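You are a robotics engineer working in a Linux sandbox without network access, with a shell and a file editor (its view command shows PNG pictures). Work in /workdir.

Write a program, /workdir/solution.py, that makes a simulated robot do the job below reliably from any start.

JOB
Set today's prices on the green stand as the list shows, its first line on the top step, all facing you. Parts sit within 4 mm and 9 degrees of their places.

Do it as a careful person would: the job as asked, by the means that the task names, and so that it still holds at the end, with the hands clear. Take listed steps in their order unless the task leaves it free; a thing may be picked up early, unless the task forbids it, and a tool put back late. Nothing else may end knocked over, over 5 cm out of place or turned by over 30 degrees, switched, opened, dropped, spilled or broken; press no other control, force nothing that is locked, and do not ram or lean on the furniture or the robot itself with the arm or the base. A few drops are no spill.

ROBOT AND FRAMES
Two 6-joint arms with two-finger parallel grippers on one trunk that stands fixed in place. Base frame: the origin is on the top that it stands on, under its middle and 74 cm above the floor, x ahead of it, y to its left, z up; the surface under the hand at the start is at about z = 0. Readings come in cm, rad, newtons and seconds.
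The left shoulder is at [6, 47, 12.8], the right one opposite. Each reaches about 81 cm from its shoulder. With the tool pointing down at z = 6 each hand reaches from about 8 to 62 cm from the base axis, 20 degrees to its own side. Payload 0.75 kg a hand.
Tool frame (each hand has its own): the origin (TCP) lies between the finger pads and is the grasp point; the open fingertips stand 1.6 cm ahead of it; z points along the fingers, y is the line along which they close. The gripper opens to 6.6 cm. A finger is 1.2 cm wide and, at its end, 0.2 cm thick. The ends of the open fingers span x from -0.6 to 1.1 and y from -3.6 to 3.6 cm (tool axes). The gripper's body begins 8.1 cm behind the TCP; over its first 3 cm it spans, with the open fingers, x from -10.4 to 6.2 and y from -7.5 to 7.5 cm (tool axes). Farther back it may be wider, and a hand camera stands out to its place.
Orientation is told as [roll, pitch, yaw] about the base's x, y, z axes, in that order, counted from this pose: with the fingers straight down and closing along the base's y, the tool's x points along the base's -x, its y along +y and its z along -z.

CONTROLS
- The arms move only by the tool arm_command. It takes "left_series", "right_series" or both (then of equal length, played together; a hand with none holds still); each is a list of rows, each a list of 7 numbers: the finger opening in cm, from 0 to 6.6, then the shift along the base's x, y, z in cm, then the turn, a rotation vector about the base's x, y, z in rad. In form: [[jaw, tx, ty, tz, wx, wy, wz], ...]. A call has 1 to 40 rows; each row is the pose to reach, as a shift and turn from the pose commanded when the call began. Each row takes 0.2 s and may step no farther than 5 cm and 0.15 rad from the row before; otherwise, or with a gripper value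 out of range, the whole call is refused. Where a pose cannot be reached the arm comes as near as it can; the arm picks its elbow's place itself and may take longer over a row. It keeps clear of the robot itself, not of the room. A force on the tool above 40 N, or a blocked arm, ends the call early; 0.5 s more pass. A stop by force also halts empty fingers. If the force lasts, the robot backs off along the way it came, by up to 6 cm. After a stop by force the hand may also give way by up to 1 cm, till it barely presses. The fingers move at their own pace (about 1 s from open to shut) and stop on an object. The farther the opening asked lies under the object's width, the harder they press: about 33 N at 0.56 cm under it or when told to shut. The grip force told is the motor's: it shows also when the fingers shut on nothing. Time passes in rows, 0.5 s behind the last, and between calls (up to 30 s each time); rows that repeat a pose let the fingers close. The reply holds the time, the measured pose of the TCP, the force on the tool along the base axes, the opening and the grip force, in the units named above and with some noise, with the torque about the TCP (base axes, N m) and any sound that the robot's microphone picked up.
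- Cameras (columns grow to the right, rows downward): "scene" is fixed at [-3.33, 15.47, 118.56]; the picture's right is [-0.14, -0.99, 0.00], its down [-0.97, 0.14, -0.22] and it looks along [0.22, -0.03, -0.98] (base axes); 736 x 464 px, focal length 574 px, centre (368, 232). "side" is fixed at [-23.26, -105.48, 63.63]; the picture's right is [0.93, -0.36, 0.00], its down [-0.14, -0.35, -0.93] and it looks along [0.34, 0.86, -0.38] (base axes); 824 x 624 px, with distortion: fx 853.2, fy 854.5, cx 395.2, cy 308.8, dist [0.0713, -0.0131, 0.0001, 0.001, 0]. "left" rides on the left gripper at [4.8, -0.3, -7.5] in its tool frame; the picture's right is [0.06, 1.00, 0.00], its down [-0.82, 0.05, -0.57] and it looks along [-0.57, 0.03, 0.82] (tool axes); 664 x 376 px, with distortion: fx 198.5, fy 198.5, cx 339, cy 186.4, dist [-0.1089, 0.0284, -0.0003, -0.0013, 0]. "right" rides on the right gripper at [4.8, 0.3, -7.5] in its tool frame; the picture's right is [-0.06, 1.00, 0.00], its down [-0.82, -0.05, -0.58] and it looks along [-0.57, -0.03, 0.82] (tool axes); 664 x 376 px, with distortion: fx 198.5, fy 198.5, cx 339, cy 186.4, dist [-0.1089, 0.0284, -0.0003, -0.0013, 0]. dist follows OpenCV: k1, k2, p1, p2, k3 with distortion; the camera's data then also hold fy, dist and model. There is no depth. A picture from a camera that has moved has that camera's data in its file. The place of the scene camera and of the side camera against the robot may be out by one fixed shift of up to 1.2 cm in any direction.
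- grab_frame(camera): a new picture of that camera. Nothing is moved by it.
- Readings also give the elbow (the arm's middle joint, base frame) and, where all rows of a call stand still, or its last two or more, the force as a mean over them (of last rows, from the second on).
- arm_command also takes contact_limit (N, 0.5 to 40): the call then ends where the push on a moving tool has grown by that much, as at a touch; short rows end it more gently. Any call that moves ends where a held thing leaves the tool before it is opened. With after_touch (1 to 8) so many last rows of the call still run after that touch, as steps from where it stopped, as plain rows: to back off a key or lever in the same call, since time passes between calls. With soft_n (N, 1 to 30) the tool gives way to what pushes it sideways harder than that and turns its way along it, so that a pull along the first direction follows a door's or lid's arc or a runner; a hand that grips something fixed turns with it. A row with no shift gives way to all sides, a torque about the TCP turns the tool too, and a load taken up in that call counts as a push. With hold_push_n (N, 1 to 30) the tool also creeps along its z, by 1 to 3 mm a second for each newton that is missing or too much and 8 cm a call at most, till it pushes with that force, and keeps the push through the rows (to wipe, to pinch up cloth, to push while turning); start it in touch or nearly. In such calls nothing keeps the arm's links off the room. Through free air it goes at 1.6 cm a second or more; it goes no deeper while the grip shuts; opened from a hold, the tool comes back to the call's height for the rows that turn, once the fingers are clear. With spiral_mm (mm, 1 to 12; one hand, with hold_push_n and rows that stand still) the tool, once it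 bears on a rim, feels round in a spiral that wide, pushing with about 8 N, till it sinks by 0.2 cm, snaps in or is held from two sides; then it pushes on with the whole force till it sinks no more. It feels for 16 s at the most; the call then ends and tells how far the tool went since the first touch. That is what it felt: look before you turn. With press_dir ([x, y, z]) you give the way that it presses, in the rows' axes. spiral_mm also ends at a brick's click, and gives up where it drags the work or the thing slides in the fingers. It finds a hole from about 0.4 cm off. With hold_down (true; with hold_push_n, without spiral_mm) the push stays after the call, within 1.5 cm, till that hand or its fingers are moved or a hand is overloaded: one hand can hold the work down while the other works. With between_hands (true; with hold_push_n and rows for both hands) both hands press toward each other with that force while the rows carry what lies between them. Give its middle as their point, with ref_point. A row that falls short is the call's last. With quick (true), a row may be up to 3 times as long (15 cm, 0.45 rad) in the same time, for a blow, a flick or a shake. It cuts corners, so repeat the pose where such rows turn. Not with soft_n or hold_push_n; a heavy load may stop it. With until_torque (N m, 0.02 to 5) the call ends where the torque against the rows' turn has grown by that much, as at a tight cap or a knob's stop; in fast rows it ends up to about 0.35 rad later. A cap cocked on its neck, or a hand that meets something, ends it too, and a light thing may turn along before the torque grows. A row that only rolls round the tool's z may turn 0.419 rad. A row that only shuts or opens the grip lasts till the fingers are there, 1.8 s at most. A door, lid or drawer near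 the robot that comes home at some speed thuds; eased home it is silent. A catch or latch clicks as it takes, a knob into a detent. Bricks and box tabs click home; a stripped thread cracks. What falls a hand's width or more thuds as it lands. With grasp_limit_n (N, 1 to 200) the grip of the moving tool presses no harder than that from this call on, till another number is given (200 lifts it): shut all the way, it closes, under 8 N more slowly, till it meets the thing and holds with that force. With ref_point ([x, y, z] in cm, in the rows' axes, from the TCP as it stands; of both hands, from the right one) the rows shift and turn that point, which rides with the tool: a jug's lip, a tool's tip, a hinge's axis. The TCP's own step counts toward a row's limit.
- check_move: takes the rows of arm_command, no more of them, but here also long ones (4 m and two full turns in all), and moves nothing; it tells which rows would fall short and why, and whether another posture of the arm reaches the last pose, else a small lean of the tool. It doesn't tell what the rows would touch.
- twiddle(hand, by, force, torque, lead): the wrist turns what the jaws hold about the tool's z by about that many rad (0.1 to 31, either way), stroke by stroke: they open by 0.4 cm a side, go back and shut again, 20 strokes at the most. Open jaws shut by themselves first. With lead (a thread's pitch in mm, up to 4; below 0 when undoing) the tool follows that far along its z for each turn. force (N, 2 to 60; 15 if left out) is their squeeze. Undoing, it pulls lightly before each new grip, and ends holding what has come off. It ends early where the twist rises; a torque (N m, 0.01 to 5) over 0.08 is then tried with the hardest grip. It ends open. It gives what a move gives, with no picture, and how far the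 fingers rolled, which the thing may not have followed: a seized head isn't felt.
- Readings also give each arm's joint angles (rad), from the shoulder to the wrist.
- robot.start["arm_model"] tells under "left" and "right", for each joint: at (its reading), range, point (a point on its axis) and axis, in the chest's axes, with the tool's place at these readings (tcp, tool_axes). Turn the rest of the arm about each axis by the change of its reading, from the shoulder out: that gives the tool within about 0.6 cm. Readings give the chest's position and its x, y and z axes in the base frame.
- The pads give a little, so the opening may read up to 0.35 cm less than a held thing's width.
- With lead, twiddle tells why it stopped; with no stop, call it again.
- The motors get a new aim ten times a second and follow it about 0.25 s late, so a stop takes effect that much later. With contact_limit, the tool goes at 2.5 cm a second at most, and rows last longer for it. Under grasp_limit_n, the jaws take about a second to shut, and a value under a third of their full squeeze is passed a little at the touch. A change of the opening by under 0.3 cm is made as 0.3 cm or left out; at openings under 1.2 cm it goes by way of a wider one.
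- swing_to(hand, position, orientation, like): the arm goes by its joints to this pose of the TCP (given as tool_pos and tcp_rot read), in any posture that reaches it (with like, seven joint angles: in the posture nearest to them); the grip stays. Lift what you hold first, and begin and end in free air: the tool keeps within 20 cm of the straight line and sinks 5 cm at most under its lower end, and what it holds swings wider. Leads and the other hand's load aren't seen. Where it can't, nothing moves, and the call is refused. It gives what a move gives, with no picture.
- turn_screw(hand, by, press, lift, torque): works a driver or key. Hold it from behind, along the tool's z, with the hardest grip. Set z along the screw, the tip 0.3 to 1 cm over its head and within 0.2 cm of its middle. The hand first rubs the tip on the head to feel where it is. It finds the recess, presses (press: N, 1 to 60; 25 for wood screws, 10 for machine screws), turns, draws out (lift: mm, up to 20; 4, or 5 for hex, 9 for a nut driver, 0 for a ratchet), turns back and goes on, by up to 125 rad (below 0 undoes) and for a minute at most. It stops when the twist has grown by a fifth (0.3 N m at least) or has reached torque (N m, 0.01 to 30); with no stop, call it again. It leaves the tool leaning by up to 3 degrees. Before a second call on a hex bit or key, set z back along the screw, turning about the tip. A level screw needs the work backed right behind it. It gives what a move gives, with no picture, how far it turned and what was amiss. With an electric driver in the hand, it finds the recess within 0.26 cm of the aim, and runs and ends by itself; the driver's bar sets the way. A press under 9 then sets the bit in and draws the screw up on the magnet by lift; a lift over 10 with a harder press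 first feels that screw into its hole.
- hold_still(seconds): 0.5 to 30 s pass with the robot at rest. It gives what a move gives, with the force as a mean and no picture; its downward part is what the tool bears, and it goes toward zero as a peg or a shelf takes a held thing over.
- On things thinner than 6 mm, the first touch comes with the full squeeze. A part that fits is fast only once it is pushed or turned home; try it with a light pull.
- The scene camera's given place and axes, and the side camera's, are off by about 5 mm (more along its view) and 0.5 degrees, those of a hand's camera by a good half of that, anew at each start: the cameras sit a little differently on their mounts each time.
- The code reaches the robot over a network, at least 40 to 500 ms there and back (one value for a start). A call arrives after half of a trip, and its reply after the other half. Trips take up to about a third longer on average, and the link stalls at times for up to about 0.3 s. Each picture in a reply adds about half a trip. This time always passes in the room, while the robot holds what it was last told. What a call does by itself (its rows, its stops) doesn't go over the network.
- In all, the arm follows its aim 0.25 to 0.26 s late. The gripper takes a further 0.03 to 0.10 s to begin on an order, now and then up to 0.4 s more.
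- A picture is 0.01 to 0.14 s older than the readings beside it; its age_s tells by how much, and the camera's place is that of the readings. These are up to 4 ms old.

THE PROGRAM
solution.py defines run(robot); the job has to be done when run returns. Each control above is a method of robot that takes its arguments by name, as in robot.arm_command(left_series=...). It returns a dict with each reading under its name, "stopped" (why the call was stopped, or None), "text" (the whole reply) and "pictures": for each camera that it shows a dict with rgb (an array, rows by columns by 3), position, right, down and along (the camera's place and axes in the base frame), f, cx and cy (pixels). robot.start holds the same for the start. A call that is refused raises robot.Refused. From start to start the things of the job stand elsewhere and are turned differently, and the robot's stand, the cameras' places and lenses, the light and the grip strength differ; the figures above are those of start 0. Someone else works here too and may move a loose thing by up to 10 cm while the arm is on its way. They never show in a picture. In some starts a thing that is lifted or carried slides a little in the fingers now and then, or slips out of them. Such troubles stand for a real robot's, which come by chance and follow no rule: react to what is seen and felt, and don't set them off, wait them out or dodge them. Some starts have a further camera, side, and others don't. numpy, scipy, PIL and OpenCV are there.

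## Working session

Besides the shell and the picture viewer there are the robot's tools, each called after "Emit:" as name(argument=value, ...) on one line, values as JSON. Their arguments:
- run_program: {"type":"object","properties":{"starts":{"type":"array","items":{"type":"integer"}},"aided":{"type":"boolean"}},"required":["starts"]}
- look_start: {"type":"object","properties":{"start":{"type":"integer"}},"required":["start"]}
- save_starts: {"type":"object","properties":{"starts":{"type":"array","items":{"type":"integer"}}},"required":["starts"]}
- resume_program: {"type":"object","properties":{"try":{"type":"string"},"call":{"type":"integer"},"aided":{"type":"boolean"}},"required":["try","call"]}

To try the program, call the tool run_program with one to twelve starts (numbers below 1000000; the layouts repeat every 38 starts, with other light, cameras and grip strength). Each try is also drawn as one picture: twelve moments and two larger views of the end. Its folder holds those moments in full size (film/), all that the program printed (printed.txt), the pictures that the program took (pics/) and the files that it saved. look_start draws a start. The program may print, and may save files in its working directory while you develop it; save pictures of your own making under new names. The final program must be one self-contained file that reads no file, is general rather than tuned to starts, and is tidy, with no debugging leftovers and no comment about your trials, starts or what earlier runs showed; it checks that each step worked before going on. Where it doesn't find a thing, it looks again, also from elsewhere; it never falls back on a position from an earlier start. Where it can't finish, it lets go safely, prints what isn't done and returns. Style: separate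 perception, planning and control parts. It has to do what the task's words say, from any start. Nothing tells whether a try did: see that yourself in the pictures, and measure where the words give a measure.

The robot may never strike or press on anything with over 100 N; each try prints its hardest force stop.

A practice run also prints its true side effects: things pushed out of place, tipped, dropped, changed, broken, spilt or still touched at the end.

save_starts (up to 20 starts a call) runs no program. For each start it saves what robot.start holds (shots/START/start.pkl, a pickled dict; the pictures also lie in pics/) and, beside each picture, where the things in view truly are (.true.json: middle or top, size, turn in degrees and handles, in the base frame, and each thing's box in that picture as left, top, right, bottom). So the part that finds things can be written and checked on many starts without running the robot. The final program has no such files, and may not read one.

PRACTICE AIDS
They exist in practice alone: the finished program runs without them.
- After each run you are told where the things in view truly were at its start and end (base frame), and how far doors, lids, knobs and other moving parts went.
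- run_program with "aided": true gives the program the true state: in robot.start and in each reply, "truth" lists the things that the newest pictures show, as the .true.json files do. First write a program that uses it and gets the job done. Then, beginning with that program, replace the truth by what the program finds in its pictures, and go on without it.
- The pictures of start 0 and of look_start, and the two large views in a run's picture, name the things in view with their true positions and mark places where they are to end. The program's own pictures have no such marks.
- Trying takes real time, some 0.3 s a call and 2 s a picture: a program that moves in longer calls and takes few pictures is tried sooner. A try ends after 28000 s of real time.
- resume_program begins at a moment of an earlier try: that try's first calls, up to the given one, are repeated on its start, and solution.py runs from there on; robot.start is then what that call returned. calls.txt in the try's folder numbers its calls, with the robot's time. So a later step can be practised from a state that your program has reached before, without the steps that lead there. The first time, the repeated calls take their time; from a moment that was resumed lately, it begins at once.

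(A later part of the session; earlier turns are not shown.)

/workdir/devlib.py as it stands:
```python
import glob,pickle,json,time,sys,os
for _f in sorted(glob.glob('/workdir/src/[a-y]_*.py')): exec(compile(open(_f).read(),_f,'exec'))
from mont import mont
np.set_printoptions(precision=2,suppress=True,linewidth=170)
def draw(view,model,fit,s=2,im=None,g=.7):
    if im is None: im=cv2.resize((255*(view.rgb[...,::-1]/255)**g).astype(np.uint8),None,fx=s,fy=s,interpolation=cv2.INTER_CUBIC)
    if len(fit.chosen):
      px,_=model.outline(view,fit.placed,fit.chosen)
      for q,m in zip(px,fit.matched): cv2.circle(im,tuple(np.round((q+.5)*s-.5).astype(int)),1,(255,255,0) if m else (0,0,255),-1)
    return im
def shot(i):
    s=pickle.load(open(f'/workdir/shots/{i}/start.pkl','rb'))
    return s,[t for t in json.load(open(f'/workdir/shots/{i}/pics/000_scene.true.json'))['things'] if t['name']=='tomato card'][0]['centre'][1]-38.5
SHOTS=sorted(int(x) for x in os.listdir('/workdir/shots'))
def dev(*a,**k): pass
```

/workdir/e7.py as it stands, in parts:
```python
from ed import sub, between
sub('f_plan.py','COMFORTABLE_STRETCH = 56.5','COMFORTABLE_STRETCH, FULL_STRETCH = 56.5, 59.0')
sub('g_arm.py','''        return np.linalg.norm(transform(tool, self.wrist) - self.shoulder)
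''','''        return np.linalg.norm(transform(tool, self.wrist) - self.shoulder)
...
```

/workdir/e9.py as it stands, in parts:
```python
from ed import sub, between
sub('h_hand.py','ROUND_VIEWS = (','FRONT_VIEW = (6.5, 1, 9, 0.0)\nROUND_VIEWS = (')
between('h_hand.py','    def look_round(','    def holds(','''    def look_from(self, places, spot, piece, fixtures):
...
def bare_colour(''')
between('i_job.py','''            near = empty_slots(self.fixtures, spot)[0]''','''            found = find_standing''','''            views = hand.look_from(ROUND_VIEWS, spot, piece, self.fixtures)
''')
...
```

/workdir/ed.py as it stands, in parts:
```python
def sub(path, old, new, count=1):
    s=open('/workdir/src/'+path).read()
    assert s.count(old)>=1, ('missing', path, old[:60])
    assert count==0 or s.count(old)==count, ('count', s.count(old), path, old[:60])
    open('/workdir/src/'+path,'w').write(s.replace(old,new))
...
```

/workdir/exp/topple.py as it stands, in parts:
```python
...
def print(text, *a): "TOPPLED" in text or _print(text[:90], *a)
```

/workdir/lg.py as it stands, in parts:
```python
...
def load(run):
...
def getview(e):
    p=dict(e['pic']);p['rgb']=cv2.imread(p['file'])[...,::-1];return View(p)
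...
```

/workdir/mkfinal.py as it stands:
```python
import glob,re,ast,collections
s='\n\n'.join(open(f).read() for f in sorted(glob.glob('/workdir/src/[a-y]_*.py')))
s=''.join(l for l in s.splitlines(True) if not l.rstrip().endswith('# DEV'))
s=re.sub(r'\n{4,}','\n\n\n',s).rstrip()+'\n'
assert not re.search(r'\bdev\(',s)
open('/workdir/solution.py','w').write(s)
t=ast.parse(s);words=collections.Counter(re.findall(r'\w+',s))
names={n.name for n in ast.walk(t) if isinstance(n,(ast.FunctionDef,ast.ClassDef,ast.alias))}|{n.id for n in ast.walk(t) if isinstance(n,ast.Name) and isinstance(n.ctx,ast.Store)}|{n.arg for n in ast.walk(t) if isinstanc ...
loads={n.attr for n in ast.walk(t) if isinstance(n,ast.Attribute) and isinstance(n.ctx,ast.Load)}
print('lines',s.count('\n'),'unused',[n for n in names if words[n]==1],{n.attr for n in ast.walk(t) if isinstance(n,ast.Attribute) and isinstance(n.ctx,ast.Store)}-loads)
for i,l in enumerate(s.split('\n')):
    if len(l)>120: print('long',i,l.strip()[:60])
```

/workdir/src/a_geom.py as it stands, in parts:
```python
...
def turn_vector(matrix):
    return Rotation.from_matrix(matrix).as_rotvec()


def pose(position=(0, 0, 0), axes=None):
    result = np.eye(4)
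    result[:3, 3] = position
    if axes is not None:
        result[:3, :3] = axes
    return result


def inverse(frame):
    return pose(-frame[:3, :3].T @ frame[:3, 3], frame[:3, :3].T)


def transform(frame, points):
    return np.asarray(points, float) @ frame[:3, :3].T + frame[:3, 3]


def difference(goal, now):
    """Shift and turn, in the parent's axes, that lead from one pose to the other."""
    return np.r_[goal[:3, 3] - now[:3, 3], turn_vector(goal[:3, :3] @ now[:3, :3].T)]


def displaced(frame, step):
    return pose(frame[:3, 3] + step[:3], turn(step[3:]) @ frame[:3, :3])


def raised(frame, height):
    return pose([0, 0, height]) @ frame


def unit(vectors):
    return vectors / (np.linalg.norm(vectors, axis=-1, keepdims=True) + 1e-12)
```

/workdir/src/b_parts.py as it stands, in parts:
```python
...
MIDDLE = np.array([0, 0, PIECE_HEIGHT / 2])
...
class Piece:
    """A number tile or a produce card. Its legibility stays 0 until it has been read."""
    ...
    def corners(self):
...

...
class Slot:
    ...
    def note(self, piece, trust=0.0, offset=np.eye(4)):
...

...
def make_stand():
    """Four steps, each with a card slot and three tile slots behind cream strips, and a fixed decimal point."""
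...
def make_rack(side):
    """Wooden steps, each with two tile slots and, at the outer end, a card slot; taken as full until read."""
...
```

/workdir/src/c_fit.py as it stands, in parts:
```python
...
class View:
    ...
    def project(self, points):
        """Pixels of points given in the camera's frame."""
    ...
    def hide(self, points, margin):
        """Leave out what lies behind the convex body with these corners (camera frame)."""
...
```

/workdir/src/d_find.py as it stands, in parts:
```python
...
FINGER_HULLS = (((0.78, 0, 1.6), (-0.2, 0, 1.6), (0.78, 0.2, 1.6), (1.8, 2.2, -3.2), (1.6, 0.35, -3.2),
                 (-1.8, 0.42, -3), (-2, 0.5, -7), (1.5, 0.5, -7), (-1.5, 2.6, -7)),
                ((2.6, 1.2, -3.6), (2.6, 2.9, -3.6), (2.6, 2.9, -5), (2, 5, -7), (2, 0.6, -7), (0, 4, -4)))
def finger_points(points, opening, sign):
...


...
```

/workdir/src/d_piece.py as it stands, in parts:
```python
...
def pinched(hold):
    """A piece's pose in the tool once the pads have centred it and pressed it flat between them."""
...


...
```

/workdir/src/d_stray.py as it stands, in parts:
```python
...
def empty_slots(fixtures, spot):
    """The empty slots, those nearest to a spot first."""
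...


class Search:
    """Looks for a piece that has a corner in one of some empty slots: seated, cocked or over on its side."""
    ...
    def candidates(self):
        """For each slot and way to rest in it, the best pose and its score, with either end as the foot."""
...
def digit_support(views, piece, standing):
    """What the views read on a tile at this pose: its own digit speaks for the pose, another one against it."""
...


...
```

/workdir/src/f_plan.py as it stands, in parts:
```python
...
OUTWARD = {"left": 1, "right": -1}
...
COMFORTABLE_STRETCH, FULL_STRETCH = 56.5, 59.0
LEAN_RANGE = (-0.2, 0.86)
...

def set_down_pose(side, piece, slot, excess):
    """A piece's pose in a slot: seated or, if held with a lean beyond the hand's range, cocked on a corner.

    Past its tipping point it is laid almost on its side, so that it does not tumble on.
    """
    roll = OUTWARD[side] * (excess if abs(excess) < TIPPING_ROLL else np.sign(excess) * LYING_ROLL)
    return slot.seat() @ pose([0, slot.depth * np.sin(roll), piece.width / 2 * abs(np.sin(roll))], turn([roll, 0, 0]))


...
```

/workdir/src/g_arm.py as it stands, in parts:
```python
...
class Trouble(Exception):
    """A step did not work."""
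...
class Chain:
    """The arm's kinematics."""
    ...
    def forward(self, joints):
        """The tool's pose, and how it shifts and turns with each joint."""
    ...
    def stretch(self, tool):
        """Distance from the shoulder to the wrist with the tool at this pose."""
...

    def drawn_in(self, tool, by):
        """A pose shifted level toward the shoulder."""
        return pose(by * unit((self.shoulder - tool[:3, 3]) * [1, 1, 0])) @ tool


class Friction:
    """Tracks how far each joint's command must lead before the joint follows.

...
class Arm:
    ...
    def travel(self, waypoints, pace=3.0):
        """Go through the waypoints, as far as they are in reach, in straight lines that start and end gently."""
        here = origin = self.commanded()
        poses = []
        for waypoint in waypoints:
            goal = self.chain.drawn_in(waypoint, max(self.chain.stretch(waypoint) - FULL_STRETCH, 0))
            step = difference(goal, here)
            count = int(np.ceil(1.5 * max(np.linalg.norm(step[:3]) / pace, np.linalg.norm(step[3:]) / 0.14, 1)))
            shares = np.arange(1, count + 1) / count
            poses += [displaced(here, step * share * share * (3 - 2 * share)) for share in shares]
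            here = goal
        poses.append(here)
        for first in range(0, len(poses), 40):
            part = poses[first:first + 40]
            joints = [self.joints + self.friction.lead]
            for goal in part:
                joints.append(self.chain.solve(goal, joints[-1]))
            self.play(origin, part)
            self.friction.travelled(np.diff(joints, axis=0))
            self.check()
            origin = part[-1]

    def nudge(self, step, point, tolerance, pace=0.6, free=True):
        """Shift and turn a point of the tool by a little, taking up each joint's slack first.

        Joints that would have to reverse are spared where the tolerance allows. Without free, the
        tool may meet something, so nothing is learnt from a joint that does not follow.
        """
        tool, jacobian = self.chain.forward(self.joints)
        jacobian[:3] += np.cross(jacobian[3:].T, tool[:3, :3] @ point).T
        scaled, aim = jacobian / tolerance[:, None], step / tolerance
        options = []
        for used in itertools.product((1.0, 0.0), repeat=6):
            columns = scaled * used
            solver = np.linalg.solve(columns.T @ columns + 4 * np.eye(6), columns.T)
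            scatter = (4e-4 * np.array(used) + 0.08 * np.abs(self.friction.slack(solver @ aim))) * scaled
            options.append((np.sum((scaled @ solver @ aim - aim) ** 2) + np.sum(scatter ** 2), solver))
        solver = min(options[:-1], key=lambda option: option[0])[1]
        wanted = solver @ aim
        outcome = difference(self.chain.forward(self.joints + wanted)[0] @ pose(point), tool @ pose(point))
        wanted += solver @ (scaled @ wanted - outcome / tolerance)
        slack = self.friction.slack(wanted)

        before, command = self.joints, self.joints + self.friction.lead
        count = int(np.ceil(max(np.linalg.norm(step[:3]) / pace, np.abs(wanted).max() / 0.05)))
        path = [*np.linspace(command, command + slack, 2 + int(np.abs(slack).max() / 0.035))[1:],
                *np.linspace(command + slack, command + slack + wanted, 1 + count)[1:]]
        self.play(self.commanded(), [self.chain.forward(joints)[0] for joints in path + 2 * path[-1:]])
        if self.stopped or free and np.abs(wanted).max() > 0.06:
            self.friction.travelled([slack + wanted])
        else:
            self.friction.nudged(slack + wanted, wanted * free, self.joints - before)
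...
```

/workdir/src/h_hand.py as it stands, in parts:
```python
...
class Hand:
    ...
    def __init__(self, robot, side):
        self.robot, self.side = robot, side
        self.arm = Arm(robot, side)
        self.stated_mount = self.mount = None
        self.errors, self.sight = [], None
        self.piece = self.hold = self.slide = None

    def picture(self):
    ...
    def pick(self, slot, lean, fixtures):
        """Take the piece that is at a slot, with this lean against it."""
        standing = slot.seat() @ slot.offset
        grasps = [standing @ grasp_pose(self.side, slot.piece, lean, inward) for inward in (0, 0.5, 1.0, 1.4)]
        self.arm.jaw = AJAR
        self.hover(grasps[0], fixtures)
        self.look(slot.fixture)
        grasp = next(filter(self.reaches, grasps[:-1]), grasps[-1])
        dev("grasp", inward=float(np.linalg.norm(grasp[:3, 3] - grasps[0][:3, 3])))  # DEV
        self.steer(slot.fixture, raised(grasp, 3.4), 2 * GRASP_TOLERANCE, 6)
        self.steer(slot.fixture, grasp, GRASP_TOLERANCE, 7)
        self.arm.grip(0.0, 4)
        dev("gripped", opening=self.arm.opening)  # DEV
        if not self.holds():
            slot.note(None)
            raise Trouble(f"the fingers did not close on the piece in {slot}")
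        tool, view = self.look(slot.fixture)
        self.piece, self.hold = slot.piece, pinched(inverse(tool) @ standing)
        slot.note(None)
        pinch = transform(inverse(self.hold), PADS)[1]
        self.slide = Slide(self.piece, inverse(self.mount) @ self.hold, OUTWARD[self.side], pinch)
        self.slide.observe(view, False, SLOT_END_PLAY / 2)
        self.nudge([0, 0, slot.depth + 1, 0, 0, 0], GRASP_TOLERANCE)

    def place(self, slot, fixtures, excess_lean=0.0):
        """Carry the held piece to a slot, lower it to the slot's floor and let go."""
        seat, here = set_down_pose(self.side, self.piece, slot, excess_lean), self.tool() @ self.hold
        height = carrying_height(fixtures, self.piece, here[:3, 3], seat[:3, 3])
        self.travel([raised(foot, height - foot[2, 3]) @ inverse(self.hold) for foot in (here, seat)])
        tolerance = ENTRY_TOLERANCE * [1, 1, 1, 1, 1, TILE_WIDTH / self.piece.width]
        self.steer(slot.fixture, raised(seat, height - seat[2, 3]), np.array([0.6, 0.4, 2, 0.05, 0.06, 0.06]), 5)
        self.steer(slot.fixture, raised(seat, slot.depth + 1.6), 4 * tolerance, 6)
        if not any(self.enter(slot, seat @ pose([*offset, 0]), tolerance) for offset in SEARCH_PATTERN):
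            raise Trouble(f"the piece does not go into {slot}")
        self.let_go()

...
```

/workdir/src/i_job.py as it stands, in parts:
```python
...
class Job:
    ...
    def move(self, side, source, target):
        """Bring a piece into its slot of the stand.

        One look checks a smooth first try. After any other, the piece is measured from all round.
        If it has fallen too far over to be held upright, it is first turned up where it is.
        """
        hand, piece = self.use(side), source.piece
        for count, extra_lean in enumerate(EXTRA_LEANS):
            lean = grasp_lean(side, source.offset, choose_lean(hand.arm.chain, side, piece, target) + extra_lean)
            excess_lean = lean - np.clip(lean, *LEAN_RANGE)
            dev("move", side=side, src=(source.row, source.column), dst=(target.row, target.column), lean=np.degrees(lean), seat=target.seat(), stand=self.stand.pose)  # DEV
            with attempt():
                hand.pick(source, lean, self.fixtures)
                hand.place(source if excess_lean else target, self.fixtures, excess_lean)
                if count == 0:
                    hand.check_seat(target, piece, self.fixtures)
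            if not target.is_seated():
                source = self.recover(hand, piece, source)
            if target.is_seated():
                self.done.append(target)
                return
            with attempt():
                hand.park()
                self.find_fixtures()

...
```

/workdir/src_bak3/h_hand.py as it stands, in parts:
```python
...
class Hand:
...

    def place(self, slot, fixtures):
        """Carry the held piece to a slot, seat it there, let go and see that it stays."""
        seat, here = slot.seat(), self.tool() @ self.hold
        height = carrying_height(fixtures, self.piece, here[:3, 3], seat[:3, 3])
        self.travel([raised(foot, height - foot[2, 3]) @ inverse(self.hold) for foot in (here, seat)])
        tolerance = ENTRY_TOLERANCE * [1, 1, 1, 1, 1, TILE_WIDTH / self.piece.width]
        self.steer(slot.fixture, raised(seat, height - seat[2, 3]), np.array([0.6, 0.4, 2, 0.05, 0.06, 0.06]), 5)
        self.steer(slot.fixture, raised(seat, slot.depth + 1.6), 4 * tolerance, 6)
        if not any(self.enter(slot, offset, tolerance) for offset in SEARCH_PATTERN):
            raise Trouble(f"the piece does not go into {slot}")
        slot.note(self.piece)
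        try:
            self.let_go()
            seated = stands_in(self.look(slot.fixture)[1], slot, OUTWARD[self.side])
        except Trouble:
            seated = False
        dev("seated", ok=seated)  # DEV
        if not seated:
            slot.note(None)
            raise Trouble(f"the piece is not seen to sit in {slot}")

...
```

```bash
cd /workdir && cat > t62.py <<'EOF'
"""replay 'found' entries: t62.py RUN idx"""
from lg import *
def rebuild(L,i):
    e=L[i][1]
    fx=[make_stand(),make_rack('left'),make_rack('right')]
    for f in fx:
        f.pose,sl=e['fixtures'][f.name]
        for s,p in zip(f.slots,sl):
            s.note(None) if not p else s.note(Piece(p[0],p[1]),p[2])
    looks=[j for j in range(i) if L[j][0]=='look'][-e['views']:]
    return fx,[mkview(L[j][1]) for j in looks]
def mkview(l):
    v=getview(l);v.pose=l['tool']@l['mount']
    for sign,hull in itertools.product((-1,1),FINGER_HULLS):
        v.hide(transform(inverse(l['mount']),finger_points(hull,max(l['opening'],.5),sign)),2)
    return v
def outline(im,v,P,piece,col,s=3):
    c=transform(inverse(v.pose)@P,piece.corners())
    for a,b in ((0,1),(1,3),(3,2),(2,0),(5,7),(1,5),(3,7)):
        px=v.project(np.linspace(c[a],c[b],12))
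        cv2.polylines(im,[np.int32((px+.5)*s)],False,col,1)
if __name__=='__main__':
    L=load(sys.argv[1]);i=int(sys.argv[2]);e=L[i][1]
    fx,views=rebuild(L,i);p=e['piece'];piece=Piece(p['width'],p['colour'],p['digit'])
    slots=empty_slots(fx,e['spot'])[:3];print([str(s) for s in slots],e['spot'])
    for found,score in Search(views,fx,piece,slots).candidates():
        print('%.2f %.1f'%(score,digit_support(views,piece,found)),transform(found,MIDDLE),np.degrees(turn_vector(found[:3,:3])))
    ims=[]
    for v in views:
        im=cv2.resize(np.uint8(v.rgb[...,::-1]),None,fx=3,fy=3,interpolation=cv2.INTER_CUBIC)
        seat=empty_slots(fx,e['found'][:3,3])[0].seat()
        outline(im,v,seat,piece,(255,255,0));outline(im,v,e['found'],piece,(0,0,255))
        c=np.int32(3*v.project(transform(inverse(v.pose)@seat,MIDDLE[None]))[0])
        im=cv2.copyMakeBorder(im,220,220,220,220,0);ims.append(im[c[1]:c[1]+440,c[0]+30:c[0]+410])
    cv2.imwrite('v/a.png',np.hstack(ims))
EOF
python t62.py 024_start150 995
```

```text
['slot 2 of step 3 of the green stand', 'slot 3 of step 3 of the green stand', 'slot 4 of step 3 of the green stand'] [21.27  8.7  17.68]
0.62 0.0 [27.07 11.06  8.88] [-15.66  -5.88  -0.67]
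0.62 0.0 [27.07 11.06  8.88] [164.13  -0.96   8.48]
0.79 0.0 [27.4  10.41  8.29] [49.1   0.43 -0.45]
0.79 0.0 [27.4  10.41  8.29] [-130.9     0.55    0.52]
0.79 0.0 [27.42 10.41  8.26] [49.6   0.94 -0.65]
0.79 0.0 [27.42 10.41  8.26] [-130.39    0.79    1.14]
0.68 0.0 [27.18 11.94  8.29] [-40.69  -3.73  -5.69]
0.68 0.0 [27.18 11.94  8.29] [139.06  -7.22   4.73]
0.44 0.0 [27.15  5.08  7.59] [-3.17 -5.03 -2.3 ]
0.44 0.0 [27.15  5.08  7.59] [176.62  -3.55   7.76]
0.50 0.0 [27.33  3.13  8.35] [46.47  1.13  3.2 ]
0.50 0.0 [27.33  3.13  8.35] [-133.47   -3.94    1.4 ]
0.59 0.0 [27.16  1.49  7.32] [73.88 -5.    0.59]
0.59 0.0 [27.16  1.49  7.32] [-106.01   -0.64   -5.4 ]
0.51 0.0 [27.11  6.34  7.96] [-54.    -5.74  -3.72]
0.51 0.0 [27.11  6.34  7.96] [125.77  -4.42   6.82]
0.58 0.0 [26.69  0.62  7.8 ] [-14.78 -18.35  -8.22]
0.58 0.0 [26.69  0.62  7.8 ] [162.73 -11.86  26.47]
0.59 0.0 [26.13  1.13  8.7 ] [-24.95 -21.53  -0.73]
0.59 0.0 [26.13  1.13  8.7 ] [152.38  -1.    29.45]
0.67 0.0 [27.05  1.08  7.81] [63.06 -7.01  4.73]
0.67 0.0 [27.05  1.08  7.81] [-116.61   -5.37   -7.97]
0.58 0.0 [26.82  1.32  8.13] [-45.93 -17.8   -6.56]
0.58 0.0 [26.82  1.32  8.13] [132.24  -8.08  21.94]
```

View /workdir/v/a.png

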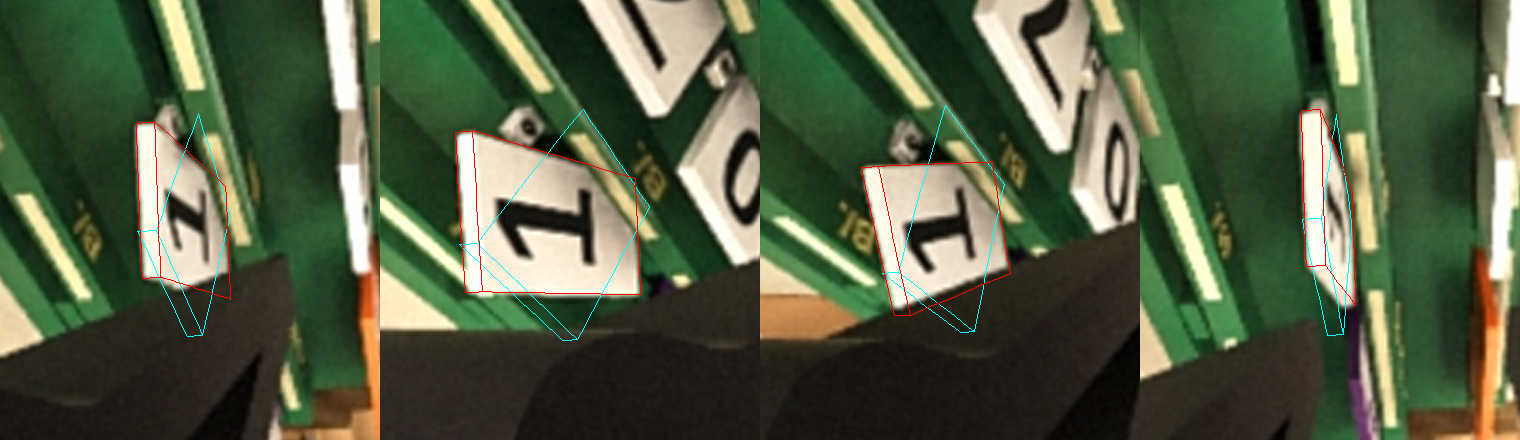

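```bash
cd /workdir && cat > t63.py <<'EOF'
from lg import *
s,_=shot(0)
ch={k:Chain(s,k) for k in OUTWARD}
c=ch['left'];print(np.linalg.norm(c.points[2]-c.points[1])+np.linalg.norm(c.points[4]-c.points[2]))
ws=[]
for d in sorted(glob.glob('/workdir/runs/02[0-4]_*')+glob.glob('/workdir/runs/01[6-8]_*')):
    if not os.path.exists(d+'/log.pkl'): continue
    L=pickle.load(open(d+'/log.pkl','rb'))
    for i,(k,e) in enumerate(L):
        if k=='nudge':
            c=ch[e['side']]
            ws.append((round(float(c.stretch(c.forward(e['q']+e['wanted'])[0])),2),round(float(np.abs(e['wanted']).max()),2),os.path.basename(d),i))
ws.sort(reverse=True)
print(len(ws));print(*ws[:25],sep='\n')
EOF
python t63.py
```

```text
60.591487284266634
12775
(60.49, 0.04, '021_start11', 2274)
(60.39, 0.13, '021_start11', 2280)
(60.24, 0.07, '021_start11', 2285)
(60.23, 0.19, '021_start11', 2304)
(60.07, 0.08, '021_start11', 2290)
(59.8, 0.23, '024_start36', 1380)
(59.52, 0.21, '024_start29', 1574)
(59.4, 0.15, '021_start11', 2295)
(58.76, 0.19, '024_start23', 1499)
(58.55, 0.04, '018_start133', 188)
(58.46, 0.03, '023_start3', 77)
(58.1, 0.03, '024_start36', 87)
(58.03, 0.15, '024_start150', 982)
(57.87, 0.03, '024_start36', 178)
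(57.86, 0.03, '016_start114', 75)
(57.71, 0.1, '022_start3', 77)
(57.67, 0.02, '017_start128', 126)
(57.6, 0.02, '016_start117', 76)
(57.44, 0.03, '024_start150', 811)
(57.43, 0.15, '018_start133', 195)
(57.39, 0.04, '016_start112', 761)
(57.31, 0.03, '024_start112', 1010)
(57.29, 0.02, '024_start112', 919)
(57.28, 0.03, '016_start112', 85)
(57.25, 0.02, '024_start36', 843)
```

```bash
cd /workdir && cat > e10.py <<'EOF'
from ed import *
sub('g_arm.py','''        return pose(by * unit((self.shoulder - tool[:3, 3]) * [1, 1, 0])) @ tool
''','''        return pose(by * unit((self.shoulder - tool[:3, 3]) * [1, 1, 0])) @ tool

    def within_reach(self, tool):
        return self.drawn_in(tool, max(self.stretch(tool) - FULL_STRETCH, 0))
''')
sub('g_arm.py','''        for waypoint in waypoints:
            goal = self.chain.drawn_in(waypoint, max(self.chain.stretch(waypoint) - FULL_STRETCH, 0))
''','''        for goal in map(self.chain.within_reach, waypoints):
''')
sub('g_arm.py','''        jacobian[:3] += np.cross(jacobian[3:].T, tool[:3, :3] @ point).T
''','''        goal = self.chain.within_reach(displaced(tool @ pose(point), step) @ pose(-point))
        step = difference(goal @ pose(point), tool @ pose(point))
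        jacobian[:3] += np.cross(jacobian[3:].T, tool[:3, :3] @ point).T
''')
sub('g_arm.py','''        slack = self.friction.slack(wanted)

''','''        if np.abs(wanted).max() > 0.7:
            raise Trouble(f"the {self.side} arm would have to swing too far for a correction")

        slack = self.friction.slack(wanted)
''')
sub('f_plan.py','''def set_down_pose(side, piece, slot, excess):
''','''def excess_lean(lean):
    """How far a lean lies beyond the range that the hand has room for."""
    return lean - np.clip(lean, *LEAN_RANGE)


def set_down_pose(side, piece, slot, lean):
''')
sub('f_plan.py','''    roll = OUTWARD[side] * (excess if''','''    excess = excess_lean(lean)
    roll = OUTWARD[side] * (excess if''')
sub('h_hand.py','''        self.piece = self.hold = self.slide = None
''','''        self.piece = self.hold = self.lean = self.slide = None
''')
sub('h_hand.py','''        self.piece, self.hold = slot.piece, pinched(inverse(tool) @ standing)
''','''        self.piece, self.hold, self.lean = slot.piece, pinched(inverse(tool) @ standing), lean
''')
sub('h_hand.py','''    def place(self, slot, fixtures, excess_lean=0.0):''','''    def place(self, slot, fixtures):''')
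sub('h_hand.py','''        seat, here = set_down_pose(self.side, self.piece, slot, excess_lean), self.tool() @ self.hold
''','''        seat, here = set_down_pose(self.side, self.piece, slot, self.lean), self.tool() @ self.hold
        approach = raised(seat, slot.depth + 1.6)
        if self.arm.chain.stretch(approach @ inverse(self.hold)) > FULL_STRETCH:
            raise Trouble(f"{slot} is out of reach with the piece held as it is")
''')
sub('h_hand.py','''raised(seat, slot.depth + 1.6), 4 * tolerance, 6)''','''approach, 4 * tolerance, 6)''')
sub('i_job.py','''            excess_lean = lean - np.clip(lean, *LEAN_RANGE)
''','')
sub('i_job.py','''hand.place(source if excess_lean else target, self.fixtures, excess_lean)''','''hand.place(source if excess_lean(lean) else target, self.fixtures)''')
EOF
python e10.py && grep -n "excess_lean" src/*.py && cat src/a_geom.py | sed -n 1,62p && cat > t64.py <<'EOF'
from lg import *
s,_=shot(0)
ch={k:Chain(s,k) for k in OUTWARD}
ws=[]
for d in sorted(glob.glob('/workdir/runs/024_*')+glob.glob('/workdir/runs/01[6-8]_*')):
    if not os.path.exists(d+'/log.pkl'): continue
    L=pickle.load(open(d+'/log.pkl','rb'))
    tool=None
    for i,(k,e) in enumerate(L):
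        if k=='look': tool,side=e['tool'],e['side']
        if k=='force' and e['aim']==np.inf: ws.append((round(float(ch[side].stretch(tool)),2),os.path.basename(d),i))
ws.sort(reverse=True)
print(len(ws));print(*ws[:8],sep='\n')
EOF
python t64.py; cat exp/topple.py
```

```text
src/f_plan.py:40:def excess_lean(lean):
src/f_plan.py:50:    excess = excess_lean(lean)
src/i_job.py:107:                hand.place(source if excess_lean(lean) else target, self.fixtures)
"""Sets the prices of the list on the green stand.

The fixed cameras find the stand and the two racks; the list, the tiles and the cards are read from
pictures. Each piece is then pinched by its faces and lowered into its slot, while the hand's own camera
measures the hand against the rack or the stand, and the piece against the fingers.
"""

import contextlib
import copy
import itertools

import cv2
import numpy as np
from scipy.ndimage import gaussian_filter1d, maximum_filter1d
from scipy.optimize import linear_sum_assignment
from scipy.spatial.transform import Rotation


# =============================================================================
# Geometry (cm, rad; a pose is a 4 x 4 matrix)
# =============================================================================

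def turn(vector):
    return Rotation.from_rotvec(vector).as_matrix()


def turn_vector(matrix):
    return Rotation.from_matrix(matrix).as_rotvec()


def pose(position=(0, 0, 0), axes=None):
    result = np.eye(4)
    result[:3, 3] = position
    if axes is not None:
        result[:3, :3] = axes
    return result


def inverse(frame):
    return pose(-frame[:3, :3].T @ frame[:3, 3], frame[:3, :3].T)


def transform(frame, points):
    return np.asarray(points, float) @ frame[:3, :3].T + frame[:3, 3]


def difference(goal, now):
    """Shift and turn, in the parent's axes, that lead from one pose to the other."""
    return np.r_[goal[:3, 3] - now[:3, 3], turn_vector(goal[:3, :3] @ now[:3, :3].T)]


def displaced(frame, step):
    return pose(frame[:3, 3] + step[:3], turn(step[3:]) @ frame[:3, :3])


def raised(frame, height):
    return pose([0, 0, height]) @ frame


def unit(vectors):
    return vectors / (np.linalg.norm(vectors, axis=-1, keepdims=True) + 1e-12)

677
(57.37, '024_start29', 1075)
(56.2, '016_start115', 811)
(56.13, '024_start23', 929)
(56.02, '024_start1', 830)
(55.99, '024_start150', 824)
(55.97, '024_start105', 816)
(55.75, '018_start137', 883)
(55.27, '024_start112', 932)

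_move = Job.move
def _toppling(job, side, source, target):
    rack = job.racks[side]; row = [s for s in rack.slots if s.row == source.row]
    ways = [w for w in (1, -1) if source.width == 4 and (source.column + w < 0 or row[source.column + w].piece is None)]
    ways = [w for w in ways[::-1] if source.column + w >= 0]
    if not ways: return _move(job, side, source, target)
    real = Hand.place
    def fake(hand, slot, fixtures, excess=0.0):
        Hand.place = real
        globals()["TIPPING_ROLL"] = 9
        try: real(hand, source, fixtures, -ways[0] * 0.72)
        finally: globals()["TIPPING_ROLL"] = 0.56
        raise Trouble("TOPPLED")
    Hand.place = fake
    realpick = Hand.pick
    def pick(hand, slot, lean, fixtures):
        Hand.pick = realpick
        realpick(hand, slot, -0.15 if ways[0] > 0 else 0.6, fixtures)
    Hand.pick = pick
    print("TOPPLE", side, source.row, source.column, ways[0])
    _move(job, side, source, target)
Job.move = _toppling
_print = print
def print(text, *a): "TOPPLED" in text or _print(text[:90], *a)
```

```bash
cd /workdir && python mkfinal.py && cp solution.py final_v2.py && grep -n -i "dev\b\|DEV\|pickle\|open(\|truth" solution.py | head; python -c "import solution"
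```

```text
lines 1660 unused ['numpy', '__str__', 'run'] set()
```

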